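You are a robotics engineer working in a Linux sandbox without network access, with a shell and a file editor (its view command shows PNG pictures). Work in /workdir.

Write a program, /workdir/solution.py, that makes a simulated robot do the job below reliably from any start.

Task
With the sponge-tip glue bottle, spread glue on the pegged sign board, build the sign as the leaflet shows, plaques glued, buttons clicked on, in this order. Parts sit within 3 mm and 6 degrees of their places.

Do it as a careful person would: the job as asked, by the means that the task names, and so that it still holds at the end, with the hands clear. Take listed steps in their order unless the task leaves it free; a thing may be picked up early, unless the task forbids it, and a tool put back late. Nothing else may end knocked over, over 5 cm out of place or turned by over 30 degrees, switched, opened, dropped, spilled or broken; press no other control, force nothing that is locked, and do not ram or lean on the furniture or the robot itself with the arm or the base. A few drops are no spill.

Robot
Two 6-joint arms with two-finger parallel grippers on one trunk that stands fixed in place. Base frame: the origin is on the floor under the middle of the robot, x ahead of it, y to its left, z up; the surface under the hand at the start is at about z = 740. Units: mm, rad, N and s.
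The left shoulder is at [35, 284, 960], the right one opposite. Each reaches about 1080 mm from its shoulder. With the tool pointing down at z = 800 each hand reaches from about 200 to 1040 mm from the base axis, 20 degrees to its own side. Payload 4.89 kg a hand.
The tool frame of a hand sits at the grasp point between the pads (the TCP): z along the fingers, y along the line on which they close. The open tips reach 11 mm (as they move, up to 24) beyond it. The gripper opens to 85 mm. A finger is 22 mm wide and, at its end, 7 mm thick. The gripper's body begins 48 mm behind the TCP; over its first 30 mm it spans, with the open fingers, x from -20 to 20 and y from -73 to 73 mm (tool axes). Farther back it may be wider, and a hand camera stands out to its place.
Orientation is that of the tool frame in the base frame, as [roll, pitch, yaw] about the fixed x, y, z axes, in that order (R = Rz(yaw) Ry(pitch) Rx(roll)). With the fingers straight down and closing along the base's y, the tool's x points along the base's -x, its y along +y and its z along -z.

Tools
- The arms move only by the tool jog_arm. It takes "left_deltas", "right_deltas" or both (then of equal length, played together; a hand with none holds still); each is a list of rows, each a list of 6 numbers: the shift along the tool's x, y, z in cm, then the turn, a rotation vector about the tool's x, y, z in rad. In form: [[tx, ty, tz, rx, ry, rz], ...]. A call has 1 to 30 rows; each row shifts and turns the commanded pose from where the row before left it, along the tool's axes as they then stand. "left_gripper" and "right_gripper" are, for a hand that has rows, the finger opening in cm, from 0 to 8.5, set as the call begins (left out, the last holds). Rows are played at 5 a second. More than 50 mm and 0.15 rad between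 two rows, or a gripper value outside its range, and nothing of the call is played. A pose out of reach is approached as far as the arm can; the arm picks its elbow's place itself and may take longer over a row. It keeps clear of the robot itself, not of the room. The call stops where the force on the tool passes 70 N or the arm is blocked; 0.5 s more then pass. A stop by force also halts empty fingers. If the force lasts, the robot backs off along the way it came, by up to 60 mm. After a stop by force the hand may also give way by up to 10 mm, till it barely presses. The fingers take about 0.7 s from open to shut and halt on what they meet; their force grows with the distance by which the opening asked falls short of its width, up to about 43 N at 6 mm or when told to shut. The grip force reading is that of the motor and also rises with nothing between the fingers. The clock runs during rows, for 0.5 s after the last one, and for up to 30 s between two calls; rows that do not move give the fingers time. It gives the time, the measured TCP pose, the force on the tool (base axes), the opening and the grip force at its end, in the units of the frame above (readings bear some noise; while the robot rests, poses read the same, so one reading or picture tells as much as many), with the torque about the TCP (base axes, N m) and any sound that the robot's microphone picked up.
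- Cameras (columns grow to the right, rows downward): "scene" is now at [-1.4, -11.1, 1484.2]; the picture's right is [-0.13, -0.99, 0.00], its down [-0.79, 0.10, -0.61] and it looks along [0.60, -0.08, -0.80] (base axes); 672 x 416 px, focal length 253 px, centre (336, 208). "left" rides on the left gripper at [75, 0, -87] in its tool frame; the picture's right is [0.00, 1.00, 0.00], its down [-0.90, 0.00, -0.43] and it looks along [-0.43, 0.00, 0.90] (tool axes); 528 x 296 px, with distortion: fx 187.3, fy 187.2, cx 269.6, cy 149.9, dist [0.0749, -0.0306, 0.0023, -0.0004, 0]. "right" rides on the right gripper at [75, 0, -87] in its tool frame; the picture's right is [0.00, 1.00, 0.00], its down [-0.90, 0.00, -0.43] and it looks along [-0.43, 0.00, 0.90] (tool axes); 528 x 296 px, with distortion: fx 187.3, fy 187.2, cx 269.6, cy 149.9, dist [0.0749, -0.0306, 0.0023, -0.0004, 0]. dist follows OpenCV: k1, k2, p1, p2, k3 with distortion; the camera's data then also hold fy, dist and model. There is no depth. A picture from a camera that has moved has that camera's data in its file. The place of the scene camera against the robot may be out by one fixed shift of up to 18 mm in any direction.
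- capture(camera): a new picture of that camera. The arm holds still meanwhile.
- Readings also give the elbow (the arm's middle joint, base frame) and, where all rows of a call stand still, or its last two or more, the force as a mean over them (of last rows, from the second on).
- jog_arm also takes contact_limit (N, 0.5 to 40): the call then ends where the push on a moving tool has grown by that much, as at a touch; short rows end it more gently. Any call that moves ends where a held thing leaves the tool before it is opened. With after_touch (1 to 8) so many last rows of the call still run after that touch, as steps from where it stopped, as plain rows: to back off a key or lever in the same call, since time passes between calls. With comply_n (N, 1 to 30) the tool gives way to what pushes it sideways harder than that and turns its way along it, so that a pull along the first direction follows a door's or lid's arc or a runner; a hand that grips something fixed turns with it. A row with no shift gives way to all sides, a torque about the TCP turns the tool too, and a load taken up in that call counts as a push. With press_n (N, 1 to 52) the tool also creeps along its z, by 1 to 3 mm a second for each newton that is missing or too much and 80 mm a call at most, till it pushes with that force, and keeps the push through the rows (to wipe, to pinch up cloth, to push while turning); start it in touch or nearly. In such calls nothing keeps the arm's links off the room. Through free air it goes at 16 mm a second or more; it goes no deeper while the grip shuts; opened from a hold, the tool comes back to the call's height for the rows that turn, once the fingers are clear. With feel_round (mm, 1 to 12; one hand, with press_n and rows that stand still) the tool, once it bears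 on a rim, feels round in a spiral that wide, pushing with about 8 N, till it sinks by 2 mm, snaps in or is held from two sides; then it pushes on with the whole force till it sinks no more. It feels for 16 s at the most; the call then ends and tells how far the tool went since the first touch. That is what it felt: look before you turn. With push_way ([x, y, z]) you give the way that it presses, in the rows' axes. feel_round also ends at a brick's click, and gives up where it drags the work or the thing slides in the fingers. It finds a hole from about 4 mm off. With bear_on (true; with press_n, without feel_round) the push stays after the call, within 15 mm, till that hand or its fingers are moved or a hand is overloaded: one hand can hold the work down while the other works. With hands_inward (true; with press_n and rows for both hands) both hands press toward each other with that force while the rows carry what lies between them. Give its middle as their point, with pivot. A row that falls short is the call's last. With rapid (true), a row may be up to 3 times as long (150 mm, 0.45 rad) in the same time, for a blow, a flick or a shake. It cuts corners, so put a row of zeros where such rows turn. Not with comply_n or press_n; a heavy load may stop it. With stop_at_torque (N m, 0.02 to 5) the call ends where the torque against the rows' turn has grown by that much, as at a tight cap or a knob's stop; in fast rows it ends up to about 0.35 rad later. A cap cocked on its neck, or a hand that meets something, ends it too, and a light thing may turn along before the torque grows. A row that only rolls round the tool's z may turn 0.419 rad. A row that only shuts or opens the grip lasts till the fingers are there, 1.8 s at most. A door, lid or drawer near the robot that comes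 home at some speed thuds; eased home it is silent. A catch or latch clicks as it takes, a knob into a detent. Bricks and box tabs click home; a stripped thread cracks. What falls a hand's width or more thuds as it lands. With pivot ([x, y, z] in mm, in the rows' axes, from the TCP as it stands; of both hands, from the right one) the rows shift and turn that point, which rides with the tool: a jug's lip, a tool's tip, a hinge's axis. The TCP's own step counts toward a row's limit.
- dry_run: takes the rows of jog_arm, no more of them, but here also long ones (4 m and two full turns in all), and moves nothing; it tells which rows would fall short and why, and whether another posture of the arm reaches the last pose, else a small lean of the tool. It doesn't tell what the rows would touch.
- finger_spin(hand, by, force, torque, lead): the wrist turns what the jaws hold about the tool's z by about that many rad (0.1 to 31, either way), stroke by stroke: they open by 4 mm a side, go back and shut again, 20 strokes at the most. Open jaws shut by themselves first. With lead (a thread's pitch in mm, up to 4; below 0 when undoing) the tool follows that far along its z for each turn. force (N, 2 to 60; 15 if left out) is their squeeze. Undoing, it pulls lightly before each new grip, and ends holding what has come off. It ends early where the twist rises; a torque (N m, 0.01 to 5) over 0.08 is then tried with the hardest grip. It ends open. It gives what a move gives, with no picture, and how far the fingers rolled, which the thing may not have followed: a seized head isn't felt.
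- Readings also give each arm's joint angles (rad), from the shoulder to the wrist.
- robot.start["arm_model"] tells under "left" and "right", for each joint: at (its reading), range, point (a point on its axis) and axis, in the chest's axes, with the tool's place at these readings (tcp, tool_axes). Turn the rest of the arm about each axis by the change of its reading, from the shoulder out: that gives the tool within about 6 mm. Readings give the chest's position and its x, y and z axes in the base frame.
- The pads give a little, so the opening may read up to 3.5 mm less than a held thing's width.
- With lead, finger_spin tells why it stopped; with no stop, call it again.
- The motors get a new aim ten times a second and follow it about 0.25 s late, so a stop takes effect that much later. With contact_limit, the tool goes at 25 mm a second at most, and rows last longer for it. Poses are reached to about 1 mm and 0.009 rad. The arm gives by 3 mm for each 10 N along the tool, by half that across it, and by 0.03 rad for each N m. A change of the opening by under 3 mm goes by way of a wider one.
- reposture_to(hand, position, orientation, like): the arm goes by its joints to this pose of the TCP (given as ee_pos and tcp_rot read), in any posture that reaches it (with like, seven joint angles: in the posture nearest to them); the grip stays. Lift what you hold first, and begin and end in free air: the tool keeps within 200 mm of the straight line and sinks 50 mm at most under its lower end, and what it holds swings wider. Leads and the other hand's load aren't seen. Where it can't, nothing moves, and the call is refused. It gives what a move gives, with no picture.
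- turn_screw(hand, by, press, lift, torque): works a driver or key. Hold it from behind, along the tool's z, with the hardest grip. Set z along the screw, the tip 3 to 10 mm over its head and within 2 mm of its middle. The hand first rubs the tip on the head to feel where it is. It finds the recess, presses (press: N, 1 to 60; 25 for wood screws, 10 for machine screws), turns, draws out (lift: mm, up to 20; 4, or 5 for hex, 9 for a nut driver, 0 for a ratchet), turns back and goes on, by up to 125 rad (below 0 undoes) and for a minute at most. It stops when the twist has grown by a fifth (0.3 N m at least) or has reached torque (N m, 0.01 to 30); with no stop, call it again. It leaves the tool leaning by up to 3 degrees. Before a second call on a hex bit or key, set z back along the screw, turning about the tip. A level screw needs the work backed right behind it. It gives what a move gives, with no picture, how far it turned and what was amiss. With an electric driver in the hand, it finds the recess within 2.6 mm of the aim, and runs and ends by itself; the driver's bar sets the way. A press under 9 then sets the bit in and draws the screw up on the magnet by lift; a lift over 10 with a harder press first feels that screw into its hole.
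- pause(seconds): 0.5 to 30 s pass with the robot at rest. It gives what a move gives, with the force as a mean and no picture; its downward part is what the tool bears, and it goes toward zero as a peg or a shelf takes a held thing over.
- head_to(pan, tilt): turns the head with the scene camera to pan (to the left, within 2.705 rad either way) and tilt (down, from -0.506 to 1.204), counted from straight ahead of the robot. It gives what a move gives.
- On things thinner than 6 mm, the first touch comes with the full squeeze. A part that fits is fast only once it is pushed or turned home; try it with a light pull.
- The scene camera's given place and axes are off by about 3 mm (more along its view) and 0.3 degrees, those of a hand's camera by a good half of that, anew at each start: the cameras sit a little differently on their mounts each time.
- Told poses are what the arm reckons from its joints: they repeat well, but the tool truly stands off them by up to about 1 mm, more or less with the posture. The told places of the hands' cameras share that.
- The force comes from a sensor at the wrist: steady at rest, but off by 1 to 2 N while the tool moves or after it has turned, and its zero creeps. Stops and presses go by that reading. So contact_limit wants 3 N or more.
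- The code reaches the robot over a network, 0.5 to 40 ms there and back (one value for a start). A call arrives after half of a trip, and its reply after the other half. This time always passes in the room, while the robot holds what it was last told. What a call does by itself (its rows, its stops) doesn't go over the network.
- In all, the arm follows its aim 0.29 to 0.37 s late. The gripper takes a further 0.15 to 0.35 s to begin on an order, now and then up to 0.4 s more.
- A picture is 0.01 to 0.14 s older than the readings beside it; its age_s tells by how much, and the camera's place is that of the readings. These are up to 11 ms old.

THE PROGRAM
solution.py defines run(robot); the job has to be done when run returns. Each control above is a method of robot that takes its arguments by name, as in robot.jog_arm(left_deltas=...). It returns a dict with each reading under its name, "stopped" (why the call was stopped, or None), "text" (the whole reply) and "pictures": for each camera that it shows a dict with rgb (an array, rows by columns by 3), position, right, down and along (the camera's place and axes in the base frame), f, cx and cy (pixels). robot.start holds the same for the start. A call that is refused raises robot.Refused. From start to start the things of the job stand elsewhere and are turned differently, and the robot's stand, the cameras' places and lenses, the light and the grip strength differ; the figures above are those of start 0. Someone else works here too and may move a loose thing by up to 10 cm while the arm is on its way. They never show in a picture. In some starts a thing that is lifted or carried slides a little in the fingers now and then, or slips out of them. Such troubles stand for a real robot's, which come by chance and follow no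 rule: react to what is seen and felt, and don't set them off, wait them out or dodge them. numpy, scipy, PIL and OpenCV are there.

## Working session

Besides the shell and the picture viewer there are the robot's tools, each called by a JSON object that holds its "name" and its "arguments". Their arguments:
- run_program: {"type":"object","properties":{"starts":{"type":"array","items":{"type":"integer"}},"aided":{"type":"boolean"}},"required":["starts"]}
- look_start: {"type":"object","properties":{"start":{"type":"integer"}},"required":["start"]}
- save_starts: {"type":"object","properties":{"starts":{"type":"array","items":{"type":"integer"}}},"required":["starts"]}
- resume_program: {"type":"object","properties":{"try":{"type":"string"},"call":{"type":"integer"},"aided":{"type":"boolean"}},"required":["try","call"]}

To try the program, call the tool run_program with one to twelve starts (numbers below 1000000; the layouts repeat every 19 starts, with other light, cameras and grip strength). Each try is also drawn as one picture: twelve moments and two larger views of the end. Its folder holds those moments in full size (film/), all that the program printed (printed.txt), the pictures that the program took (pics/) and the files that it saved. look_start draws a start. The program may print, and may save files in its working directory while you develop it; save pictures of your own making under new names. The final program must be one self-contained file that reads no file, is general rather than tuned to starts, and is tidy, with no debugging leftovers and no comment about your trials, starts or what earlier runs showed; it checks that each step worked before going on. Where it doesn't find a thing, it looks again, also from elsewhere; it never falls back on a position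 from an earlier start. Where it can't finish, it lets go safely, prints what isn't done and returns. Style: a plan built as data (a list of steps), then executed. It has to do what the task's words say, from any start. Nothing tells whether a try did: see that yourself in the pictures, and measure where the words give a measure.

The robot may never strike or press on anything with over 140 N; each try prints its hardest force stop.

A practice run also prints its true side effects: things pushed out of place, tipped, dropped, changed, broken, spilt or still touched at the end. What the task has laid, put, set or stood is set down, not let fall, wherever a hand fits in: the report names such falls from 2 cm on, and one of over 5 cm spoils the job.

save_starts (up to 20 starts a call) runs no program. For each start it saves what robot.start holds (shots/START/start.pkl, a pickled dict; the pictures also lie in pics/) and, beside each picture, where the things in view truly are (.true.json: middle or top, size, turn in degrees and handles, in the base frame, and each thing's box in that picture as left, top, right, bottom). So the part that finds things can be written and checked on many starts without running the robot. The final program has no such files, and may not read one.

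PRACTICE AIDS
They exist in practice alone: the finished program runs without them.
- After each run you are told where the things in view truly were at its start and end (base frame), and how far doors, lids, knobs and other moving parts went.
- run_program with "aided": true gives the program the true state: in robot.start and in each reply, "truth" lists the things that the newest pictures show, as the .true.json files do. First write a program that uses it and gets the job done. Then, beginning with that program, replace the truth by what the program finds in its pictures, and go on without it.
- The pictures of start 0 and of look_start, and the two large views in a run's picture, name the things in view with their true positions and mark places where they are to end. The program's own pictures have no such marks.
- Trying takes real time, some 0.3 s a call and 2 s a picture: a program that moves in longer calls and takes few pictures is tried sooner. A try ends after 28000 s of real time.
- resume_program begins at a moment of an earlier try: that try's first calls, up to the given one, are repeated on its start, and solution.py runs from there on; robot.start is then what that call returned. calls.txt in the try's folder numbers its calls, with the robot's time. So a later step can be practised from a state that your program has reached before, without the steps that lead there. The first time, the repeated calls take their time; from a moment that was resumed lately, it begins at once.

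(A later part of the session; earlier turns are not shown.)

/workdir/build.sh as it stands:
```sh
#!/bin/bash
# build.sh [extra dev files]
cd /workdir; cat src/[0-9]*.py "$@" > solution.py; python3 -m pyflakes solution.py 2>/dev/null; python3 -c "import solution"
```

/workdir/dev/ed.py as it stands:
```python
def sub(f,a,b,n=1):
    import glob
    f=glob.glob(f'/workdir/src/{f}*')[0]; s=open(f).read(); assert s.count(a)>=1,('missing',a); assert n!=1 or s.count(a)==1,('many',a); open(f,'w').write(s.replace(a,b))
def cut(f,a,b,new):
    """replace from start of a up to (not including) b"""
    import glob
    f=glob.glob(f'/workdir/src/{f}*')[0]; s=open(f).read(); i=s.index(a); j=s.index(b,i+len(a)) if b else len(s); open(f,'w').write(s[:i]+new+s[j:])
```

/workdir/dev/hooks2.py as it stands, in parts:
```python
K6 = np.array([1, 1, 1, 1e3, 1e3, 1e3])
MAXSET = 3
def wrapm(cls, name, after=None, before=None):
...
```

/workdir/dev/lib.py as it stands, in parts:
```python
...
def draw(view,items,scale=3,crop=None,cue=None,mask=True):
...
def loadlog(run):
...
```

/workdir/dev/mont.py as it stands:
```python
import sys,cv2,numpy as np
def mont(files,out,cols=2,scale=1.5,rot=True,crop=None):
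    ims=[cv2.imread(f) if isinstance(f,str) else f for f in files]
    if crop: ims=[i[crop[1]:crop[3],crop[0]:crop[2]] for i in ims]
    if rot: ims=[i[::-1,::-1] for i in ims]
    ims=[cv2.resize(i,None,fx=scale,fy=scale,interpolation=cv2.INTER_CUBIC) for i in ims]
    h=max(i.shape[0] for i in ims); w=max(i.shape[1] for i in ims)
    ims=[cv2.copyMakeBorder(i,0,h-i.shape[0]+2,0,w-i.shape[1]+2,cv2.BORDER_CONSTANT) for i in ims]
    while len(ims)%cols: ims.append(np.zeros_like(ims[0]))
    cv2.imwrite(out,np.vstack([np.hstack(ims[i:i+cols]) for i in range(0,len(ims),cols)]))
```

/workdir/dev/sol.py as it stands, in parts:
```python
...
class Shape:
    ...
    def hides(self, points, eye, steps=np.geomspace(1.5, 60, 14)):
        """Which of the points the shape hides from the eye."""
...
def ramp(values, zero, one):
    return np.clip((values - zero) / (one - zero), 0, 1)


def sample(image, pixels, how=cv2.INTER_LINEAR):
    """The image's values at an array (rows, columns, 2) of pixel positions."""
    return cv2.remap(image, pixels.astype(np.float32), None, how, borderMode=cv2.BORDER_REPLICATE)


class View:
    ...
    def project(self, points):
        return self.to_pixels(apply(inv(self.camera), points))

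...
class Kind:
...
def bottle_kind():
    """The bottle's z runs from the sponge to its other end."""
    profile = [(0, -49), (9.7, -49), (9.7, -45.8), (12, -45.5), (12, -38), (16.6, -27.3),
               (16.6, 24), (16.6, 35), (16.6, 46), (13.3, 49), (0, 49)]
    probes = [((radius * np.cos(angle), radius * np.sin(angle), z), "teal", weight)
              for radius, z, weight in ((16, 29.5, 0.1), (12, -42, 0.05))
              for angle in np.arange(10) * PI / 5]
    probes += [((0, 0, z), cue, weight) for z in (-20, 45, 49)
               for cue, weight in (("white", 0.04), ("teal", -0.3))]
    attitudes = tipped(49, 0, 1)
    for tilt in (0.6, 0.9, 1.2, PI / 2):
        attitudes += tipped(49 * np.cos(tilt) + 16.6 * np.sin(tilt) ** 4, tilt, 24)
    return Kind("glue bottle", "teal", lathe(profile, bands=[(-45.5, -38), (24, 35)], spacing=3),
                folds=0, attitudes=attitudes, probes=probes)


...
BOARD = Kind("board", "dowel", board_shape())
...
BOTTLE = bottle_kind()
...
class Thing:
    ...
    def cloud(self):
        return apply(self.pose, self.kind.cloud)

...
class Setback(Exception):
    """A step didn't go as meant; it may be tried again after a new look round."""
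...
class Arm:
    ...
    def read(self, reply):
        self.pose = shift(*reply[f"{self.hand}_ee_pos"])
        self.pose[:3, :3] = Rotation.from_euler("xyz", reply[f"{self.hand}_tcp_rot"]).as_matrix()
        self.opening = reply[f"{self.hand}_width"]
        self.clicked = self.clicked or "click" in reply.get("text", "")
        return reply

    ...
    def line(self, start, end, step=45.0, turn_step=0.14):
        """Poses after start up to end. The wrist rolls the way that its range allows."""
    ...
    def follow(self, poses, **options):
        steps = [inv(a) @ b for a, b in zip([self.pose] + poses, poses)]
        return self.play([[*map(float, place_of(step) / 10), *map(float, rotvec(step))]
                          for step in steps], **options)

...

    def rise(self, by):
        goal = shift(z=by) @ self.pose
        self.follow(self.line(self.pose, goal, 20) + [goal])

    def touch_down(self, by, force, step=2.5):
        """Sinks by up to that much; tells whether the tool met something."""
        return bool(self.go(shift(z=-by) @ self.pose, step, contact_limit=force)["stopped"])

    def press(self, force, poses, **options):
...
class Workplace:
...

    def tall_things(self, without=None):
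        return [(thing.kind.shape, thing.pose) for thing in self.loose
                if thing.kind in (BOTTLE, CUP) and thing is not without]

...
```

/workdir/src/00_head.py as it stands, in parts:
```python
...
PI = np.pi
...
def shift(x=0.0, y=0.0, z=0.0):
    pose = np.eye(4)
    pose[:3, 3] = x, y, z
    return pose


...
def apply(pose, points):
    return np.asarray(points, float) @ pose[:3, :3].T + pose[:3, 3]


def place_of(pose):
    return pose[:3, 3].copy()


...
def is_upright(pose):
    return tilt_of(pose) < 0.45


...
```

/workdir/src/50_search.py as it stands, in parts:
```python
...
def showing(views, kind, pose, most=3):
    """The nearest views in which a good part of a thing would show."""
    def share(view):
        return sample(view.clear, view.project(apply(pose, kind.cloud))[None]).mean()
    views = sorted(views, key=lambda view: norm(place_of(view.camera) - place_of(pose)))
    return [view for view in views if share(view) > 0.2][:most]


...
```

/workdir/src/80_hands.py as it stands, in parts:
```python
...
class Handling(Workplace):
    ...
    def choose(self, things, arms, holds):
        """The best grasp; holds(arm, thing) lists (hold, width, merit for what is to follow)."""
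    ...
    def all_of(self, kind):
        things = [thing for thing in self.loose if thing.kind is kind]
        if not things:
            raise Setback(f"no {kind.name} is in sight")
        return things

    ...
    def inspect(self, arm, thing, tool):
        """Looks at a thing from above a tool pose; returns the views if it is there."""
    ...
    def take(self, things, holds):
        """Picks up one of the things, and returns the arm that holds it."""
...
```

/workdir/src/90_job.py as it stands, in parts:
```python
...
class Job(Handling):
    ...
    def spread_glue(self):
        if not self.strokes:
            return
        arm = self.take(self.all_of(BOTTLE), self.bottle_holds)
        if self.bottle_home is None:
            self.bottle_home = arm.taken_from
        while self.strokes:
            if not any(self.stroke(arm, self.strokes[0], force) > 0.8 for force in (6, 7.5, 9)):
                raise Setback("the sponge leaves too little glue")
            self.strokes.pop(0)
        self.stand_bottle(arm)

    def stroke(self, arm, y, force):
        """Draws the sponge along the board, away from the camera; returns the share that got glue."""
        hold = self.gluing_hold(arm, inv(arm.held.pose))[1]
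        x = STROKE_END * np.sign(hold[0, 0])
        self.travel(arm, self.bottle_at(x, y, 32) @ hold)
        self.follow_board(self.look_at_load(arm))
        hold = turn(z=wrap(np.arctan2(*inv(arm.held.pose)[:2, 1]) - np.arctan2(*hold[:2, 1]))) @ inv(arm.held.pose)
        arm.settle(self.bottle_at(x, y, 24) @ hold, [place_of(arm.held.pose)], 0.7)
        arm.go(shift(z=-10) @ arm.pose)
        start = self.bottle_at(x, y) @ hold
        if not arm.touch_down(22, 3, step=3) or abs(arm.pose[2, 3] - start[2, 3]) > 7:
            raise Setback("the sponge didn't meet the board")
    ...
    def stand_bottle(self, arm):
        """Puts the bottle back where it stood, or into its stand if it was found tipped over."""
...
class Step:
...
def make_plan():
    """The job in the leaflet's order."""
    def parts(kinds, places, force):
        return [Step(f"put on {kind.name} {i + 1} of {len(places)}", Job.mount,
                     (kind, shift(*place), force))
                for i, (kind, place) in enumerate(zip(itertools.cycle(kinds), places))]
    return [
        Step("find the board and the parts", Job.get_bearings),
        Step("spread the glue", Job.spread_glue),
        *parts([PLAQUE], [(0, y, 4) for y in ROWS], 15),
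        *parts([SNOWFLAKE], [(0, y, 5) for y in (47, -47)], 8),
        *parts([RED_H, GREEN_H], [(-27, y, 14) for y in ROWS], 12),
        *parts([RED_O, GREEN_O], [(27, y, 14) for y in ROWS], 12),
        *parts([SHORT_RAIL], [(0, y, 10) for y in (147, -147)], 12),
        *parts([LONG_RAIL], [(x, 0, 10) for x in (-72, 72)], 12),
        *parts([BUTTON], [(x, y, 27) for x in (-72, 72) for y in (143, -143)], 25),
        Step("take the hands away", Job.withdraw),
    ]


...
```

```bash
cd /workdir; grep -v "rapid" runs/014*/trace.txt | grep -v choose | cut -c1-240 | head -42
```

```text
STEP put on button 1 of 4
 refit button [0, 1] True [0.96 0.99 1.   1.   0.81] col 0.73 moved [  0.05   0.16   0.74   5.98 -17.34  -0.02] z 746.96 tilt 0.53 0.00
 refit button [0, 1, 2] True [0.92 0.9  1.   0.95 0.53] col 0.82 moved [-0.08  0.18 -0.02 -0.01 -0.    0.64] z 746.93 tilt 1.13 0.00
   . 591.80 r 6 {} None at [ 393.9 -486.4  788. ] err [ 0.43 -0.57  0.1   6.47 -6.01  6.4 ] F [-1.3, 0.5, 0.1] w 29.60   settle x1
   . 593.60 r 6 {'contact_limit': 6} None at [ 394.2 -486.3  766.4] err [ 0.3   0.1  -0.29  0.    0.   -0.  ] F [0.0, -0.3, 0.0] w 29.60  
   . 595.00 r 1 {} 0 at [ 394.2 -486.3  766.4] err [ 0.  0.  0.  0.  0. -0.] F [-0.1, -0.4, 0.0] w 16.00  
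   . 596.10 r 2 {} None at [ 393.8 -486.   776.1] err [-0.4  0.3 -0.3  0.   0.  -0. ] F [0.0, -0.2, -0.6] w 16.00  
 load button 3 [0.81 0.84] change [-0.38  0.62  0.01 -0.01 -0.03 -0.  ] loose [ -0.89   0.56   0.72 -15.97 -18.24  -0.06]
 board 3 0.68 0.21 [ 0.02 -0.16 -0.42]
   . 605.40 r 2 {} None at [684.9  33.5 810.9] err [-0.09  0.4   0.25 -3.86  3.5   1.67] F [3.1, -0.3, -0.8] w 16.00   settle x4
   . 607.40 r 6 {'contact_limit': 8} None at [684.4  33.7 800.6] err [-0.5   0.2   2.7   0.74  5.06 -0.02] F [-5.1, -0.5, 1.0] w 16.00 stopped in row 6 (right hand): TOUCH {'heard': 'snap'}
   . 609.30 r 6 {'press_n': 25} None at [685.   33.7 798.3] err [ 0.6  -0.   -2.3   0.77 -7.65  1.02] F [-9.6, -1.3, 24.3] w 16.00  
   . 611.30 r 1 {} 22.00 at [685.   33.7 798.4] err [0.  0.  0.1 0.  0.  0. ] F [-0.6, -0.6, 0.7] w 22.00  
   . 612.60 r 3 {} None at [685.7  33.6 821.6] err [  0.7  -0.1 -11.8   0.    0.    0. ] F [-0.3, -0.2, 0.6] w 22.00  
   . 624.40 l 2 {} None at [684.1  32.9 842.2] err [-0.12 -0.47  0.5   6.47  2.06  5.67] F [0.7, -1.3, -0.5] w 0.00   settle x4
   . 627.80 l 12 {'contact_limit': 6} None at [683.9  32.8 812.3] err [-0.2  -0.1   3.1  -0.87  0.49  0.  ] F [-0.4, -0.2, 1.6] w 0.00 stopped in row 12 (left hand): TOUCH 
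   . 629.60 l 6 {'press_n': 37.5} None at [684.7  32.8 811.6] err [ 0.8  -0.   -0.7  -2.59 -6.58 -2.  ] F [-6.9, 2.1, 36.2] w 0.00  
   . 630.80 l 3 {} None at [683.8  33.2 828.4] err [ -0.9    0.4  -18.2    1.86   9.3    0.01] F [-0.2, -0.2, -0.2] w 0.00  
 board 4 0.72 0.43 [ 0.23 -0.87  0.27]
 seat button [0.64 0.99] by touch [-0.21  0.83  0.  ]
STEP put on button 2 of 4
 refit button [5, 6] True [0.95 0.99 1.   1.   0.65] col 0.70 moved [  0.88  -0.45  -0.6  -14.02  35.88   0.01] z 746.97 tilt 1.82 0.00
 refit button [5, 6, 7] True [0.93 0.97 1.   0.97 0.57] col 0.81 moved [-0.01  0.12 -0.01 -0.01 -0.01  1.24] z 746.95 tilt 3.67 0.00
   . 643.00 l 2 {} None at [736.3  59.8 807.4] err [-0.02  0.4   1.1   4.97 -8.6   1.78] F [-0.3, -0.1, 0.1] w 28.00   settle x2
   . 645.90 l 11 {'contact_limit': 6} None at [736.1  59.6 765.6] err [-0.2  -0.2  -1.11 -0.    0.    0.  ] F [-0.2, 0.0, 0.2] w 28.00  
   . 647.30 l 1 {} 0 at [736.1  59.6 765.6] err [ 0.  0.  0. -0.  0.  0.] F [0.1, 0.1, 0.1] w 15.60  
   . 648.30 l 2 {} None at [735.9  59.6 776. ] err [-0.2  0.   0.4 -0.   0.   0. ] F [-0.1, -0.2, -0.4] w 15.60  
 load button 8 [0.63 0.57] change [-0.09  0.33 -0.01 -0.01  0.01  0.  ] loose [ 0.45  0.52 -0.81 -8.89 -0.92  0.  ]
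 board 8 0.58 0.18 [-0.35  0.39 -3.47]
   . 659.30 l 6 {} None at [397.8  32.6 809.5] err [-0.12 -0.23 -0.31 -6.69  1.58  1.87] F [0.3, -0.1, 0.3] w 15.60   settle x6
   . 661.30 l 6 {'contact_limit': 8} None at [397.7  33.  799.5] err [-0.1  0.4  3.   0.   0.  -0. ] F [0.5, -0.6, -2.0] w 15.60 stopped in row 6 (left hand): TOUCH {'heard': 'snap'}
   . 663.10 l 6 {'press_n': 25} None at [398.2  32.5 798.2] err [ 0.5  -0.5  -1.3  -0.63 -3.1   1.  ] F [-3.4, 4.1, 25.5] w 15.60  
   . 664.80 l 1 {} 21.60 at [398.2  32.5 798.2] err [ 0.    0.    0.    1.73 -1.    0.01] F [-0.6, 0.3, 0.0] w 21.20  
   . 666.00 l 3 {} None at [398.1  32.6 823.5] err [-0.1   0.1  -9.7   0.89  7.56  1.  ] F [-0.7, -0.1, -0.6] w 21.20  
   . 668.90 l 6 {} None at [399.   32.6 842.6] err [ 0.67 -0.37  0.9   4.38  4.4   4.87] F [-0.1, 0.1, -0.3] w 0.00   settle x1
   . 672.10 l 12 {'contact_limit': 6} None at [398.8  32.3 812.4] err [-0.2 -0.3  2.8 -0.  -0.   0. ] F [-0.5, 0.0, 0.9] w 0.00 stopped in row 12 (left hand): TOUCH 
   . 674.00 l 6 {'press_n': 37.5} None at [399.3  32.  811.5] err [ 0.5  -0.3  -0.9  -1.99 -3.47  0.  ] F [-5.4, 4.0, 38.2] w 0.00  
   . 675.20 l 3 {} None at [398.7  32.8 832.2] err [ -0.6    0.8  -14.3    1.49   2.6    0.  ] F [-0.3, 0.0, -0.2] w 0.00  
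 board 9 0.53 0.21 [-0.1   0.89  3.69]
 seat button [0.59 1.  ] by touch [ 0.37 -0.37  0.  ]
STEP put on button 3 of 4
 refit button [10, 11] True [0.96 1.   1.   1.   0.71] col 0.77 moved [ -0.08   1.19  -0.54 -20.72 -10.37   0.03] z 746.96 tilt 1.50 0.00
```

```bash
cd /workdir && cat dev/cal.py | head -30; cat > /tmp/a.py <<'E'
import sys; sys.path.insert(0,'dev')
from lib import *
ims=[]
for run in ('008*','009*','013*'):
  V,L=loadlog(run)
  for k,e in L:
    if k=='survey' and 'loose' in e:
        P=[p for n,p in e['loose'] if n=='glue bottle'][0]
        a,b=e.get('views',(4,len(V)))
        for v in showing(V[a:b],BOTTLE,P):
            out=[]
            for rad,z in ((16.6,29.5),(12,-42)):
                an=np.arange(24)*PI/12; pts=np.c_[rad*np.cos(an),rad*np.sin(an),0*an+z]; eye=apply(inv(P),place_of(v.camera))
                pts=pts[~BOTTLE.shape.hides(pts,eye)]
                if len(pts)<2: continue
                c=sample(v.image,v.project(apply(P,pts))[None])[0]+.04; r=np.log(c[:,0]/c[:,1]); y=np.log(c[:,1]/c[:,2]); i=np.argsort(r)[len(r)//4]
                out.append(np.array([r[i],y[i],c[i].mean()]))
            print(run,v.index,out); ims.append(draw(v,[(BOTTLE.shape,P)],scale=2,crop=(200,200),mask=False))
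mont(ims,'v/a.png',cols=7,scale=1,rot=False)
E
rm -f v/a.png; python3 /tmp/a.py
```

```text
from lib import *
def loadcal(s,say=False):
    C=pickle.load(open(f'runs/005_start{s}/views.pkl','rb')); V=[mkview(c) for c in C]
    t=[t for t in truth(s) if 'board' in t['name']][0]; B0=shift(*t['centre'][:2],753)@turn(z=np.radians(t['yaw']))
    for k,(vs,cs) in enumerate(((V[6:10],C[6:10]),(V[10:14],C[10:14]))):
        m,p=calibrate(vs,BOARD.shape,B0)
        for v in V[k:6:2]: v.mount=m
        if say:
            w=cs[0]['w']; pads=join([prism(rounded_box(22,7.5),37.5,spacing=1.5).placed(shift(0,sg*(w/2+3.75),tip_reach(w)-18.75)) for sg in (1,-1)])
            pads.edges=pads.edges[pads.edges['at'][:,2]>0]
            for sg in (1,-1):
              for xx,yy in ((-1,0),(1,0),(1,1)):
                at,l=spaced([11*xx,sg*(w/2+7.5*yy),-15],[11*xx,sg*(w/2+7.5*yy),10],1.5)
                pads=pads+Shape(edge_samples(at,UP,[xx,0,0],[0,sg*(2*yy-1),0],l))
            fv=View(cs[0],m); FS=[Sighting(fv,pads,vs[0].tool,None)]
            f=adjust(FS,lambda y:[inv(fv.camera)@vs[0].tool@shift(*y)],[3,3,3],(3,2,1.5,1.5))
            print(s,'LR'[k],place_of(m),rotvec(m)*1e3,'board',offset(B0,p)*[1,1,1,1e3,1e3,1e3],'%.2f'%fit(vs,BOARD.shape,p,[.1]*3+[1e-4]*3,(1.2,)).score,'fingers',f)
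    return V,B0
if __name__=='__main__':
    ims=[]
    for s in (0,5,6,8,13,17):
        V,B=loadcal(s,True); b=B[:2,3]
        if s in (0,13):
            pl=Plan(V[:6],b-(260,580),b+(340,580)); L=lambda c,z:pl.layer(c,z)[90:-90,90:-90]
            ims+=[np.uint8(np.clip(x,0,1)*255) for x in (np.dstack([L('light',750)/5+.8]*3),np.dstack([L('teal',822),L('gold',756),L('walnut',762)]))]
    mont(ims,'v/a.png',2,1.5)
009* 12 [array([-0.14,  0.01,  0.76], dtype=float32), array([-0.1 ,  0.04,  0.46], dtype=float32)]
009* 11 [array([-0.39,  0.05,  0.37], dtype=float32), array([-0.22,  0.06,  0.19], dtype=float32)]
013* 32 [array([-0.27,  0.04,  0.49], dtype=float32), array([-0.12,  0.04,  0.48], dtype=float32)]
013* 34 [array([-0.17,  0.01,  0.77], dtype=float32), array([-0.18,  0.05,  0.31], dtype=float32)]
013* 33 [array([-0.33,  0.04,  0.41], dtype=float32), array([-0.17,  0.04,  0.26], dtype=float32)]
013* 62 [array([-0.29,  0.03,  0.44], dtype=float32), array([-0.15,  0.04,  0.38], dtype=float32)]
013* 96 [array([-0.14,  0.02,  0.74], dtype=float32), array([-0.09,  0.05,  0.45], dtype=float32)]
013* 94 [array([-0.01,  0.01,  0.21], dtype=float32), array([-0.17,  0.03,  0.39], dtype=float32)]
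013* 95 [array([-0.4 ,  0.05,  0.4 ], dtype=float32), array([-0.24,  0.05,  0.21], dtype=float32)]
```

View /workdir/v/a.png

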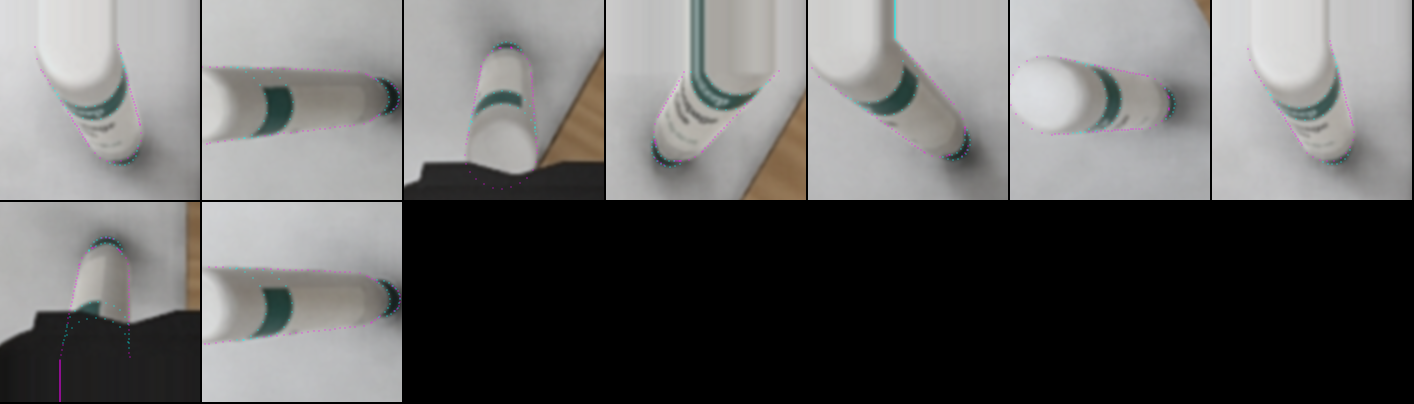

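```bash
cd /workdir && cat > /tmp/e.py <<'E'
import sys; sys.path.insert(0,'dev')
from ed import *
sub('30','''    "gold":''','''    "label": lambda r, y, light: ramp(r, -0.03, -0.2) * ramp(y + 0.2 * r, 0.1, 0.04),
    "gold":''')
sub('40','''z), "teal", weight)''','''z), "label", weight)''')
sub('40','("teal", -0.3)','("label", -0.3)')
sub('40','Kind("glue bottle", "teal"','Kind("glue bottle", "label"')
sub('60','''"click" in reply.get("text", "")''','''any(word in str(reply.get("heard")) for word in ("snap", "click"))''')
cut('60','    def rise(','    def touch_down','''    def rise(self, by):
        """After a press the arm's aim lies below the tool, so a first move may fall short."""
        goal = shift(z=by) @ self.pose
        for _ in range(2):
            if goal[2, 3] > self.pose[2, 3] + 6:
                self.follow(self.line(self.pose, goal, 20) + [goal])

''')
sub('90','(143, -143)], 25)','(143, -143)], 20)')
sub('90','''            self.strokes.pop(0)
        self.stand_bottle(arm)
''','''            self.strokes.pop(0)

    def put_bottle_back(self):
        for _ in range(3):
            arm = next((arm for arm in self.arms if arm.held), None)
            if arm:
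                self.stand_bottle(arm)
            grasp = self.choose(self.all_of(BOTTLE), [arm] if arm else self.arms, self.bottle_holds)
            if self.inspect(grasp.arm, grasp.thing, grasp.thing.pose @ grasp.hold):
                if is_upright(grasp.thing.pose) and not self.is_over_board(grasp.thing):
                    return
                self.take([grasp.thing], self.bottle_holds)
        raise Setback("the bottle doesn't stay standing")
''')
sub('90','''        Step("spread the glue", Job.spread_glue),
''','''        Step("spread the glue", Job.spread_glue),
        Step("put the bottle back", Job.put_bottle_back),
''')
sub('70','''    def tall_things(''','''    def is_over_board(self, thing):
        return (np.abs(apply(inv(self.board), thing.cloud()))[:, :2] < BOARD.half[:2] - 2).all(1).any()

    def tall_things(''')
s=open('dev/hooks2.py').read()
s=s.replace("MAXSET = 3","MAXSET = 4")
open('dev/hooks2.py','w').write(s)
E
python3 /tmp/e.py; ./build.sh dev/hooks.py dev/hooks2.py
```

```text
(no output)
```

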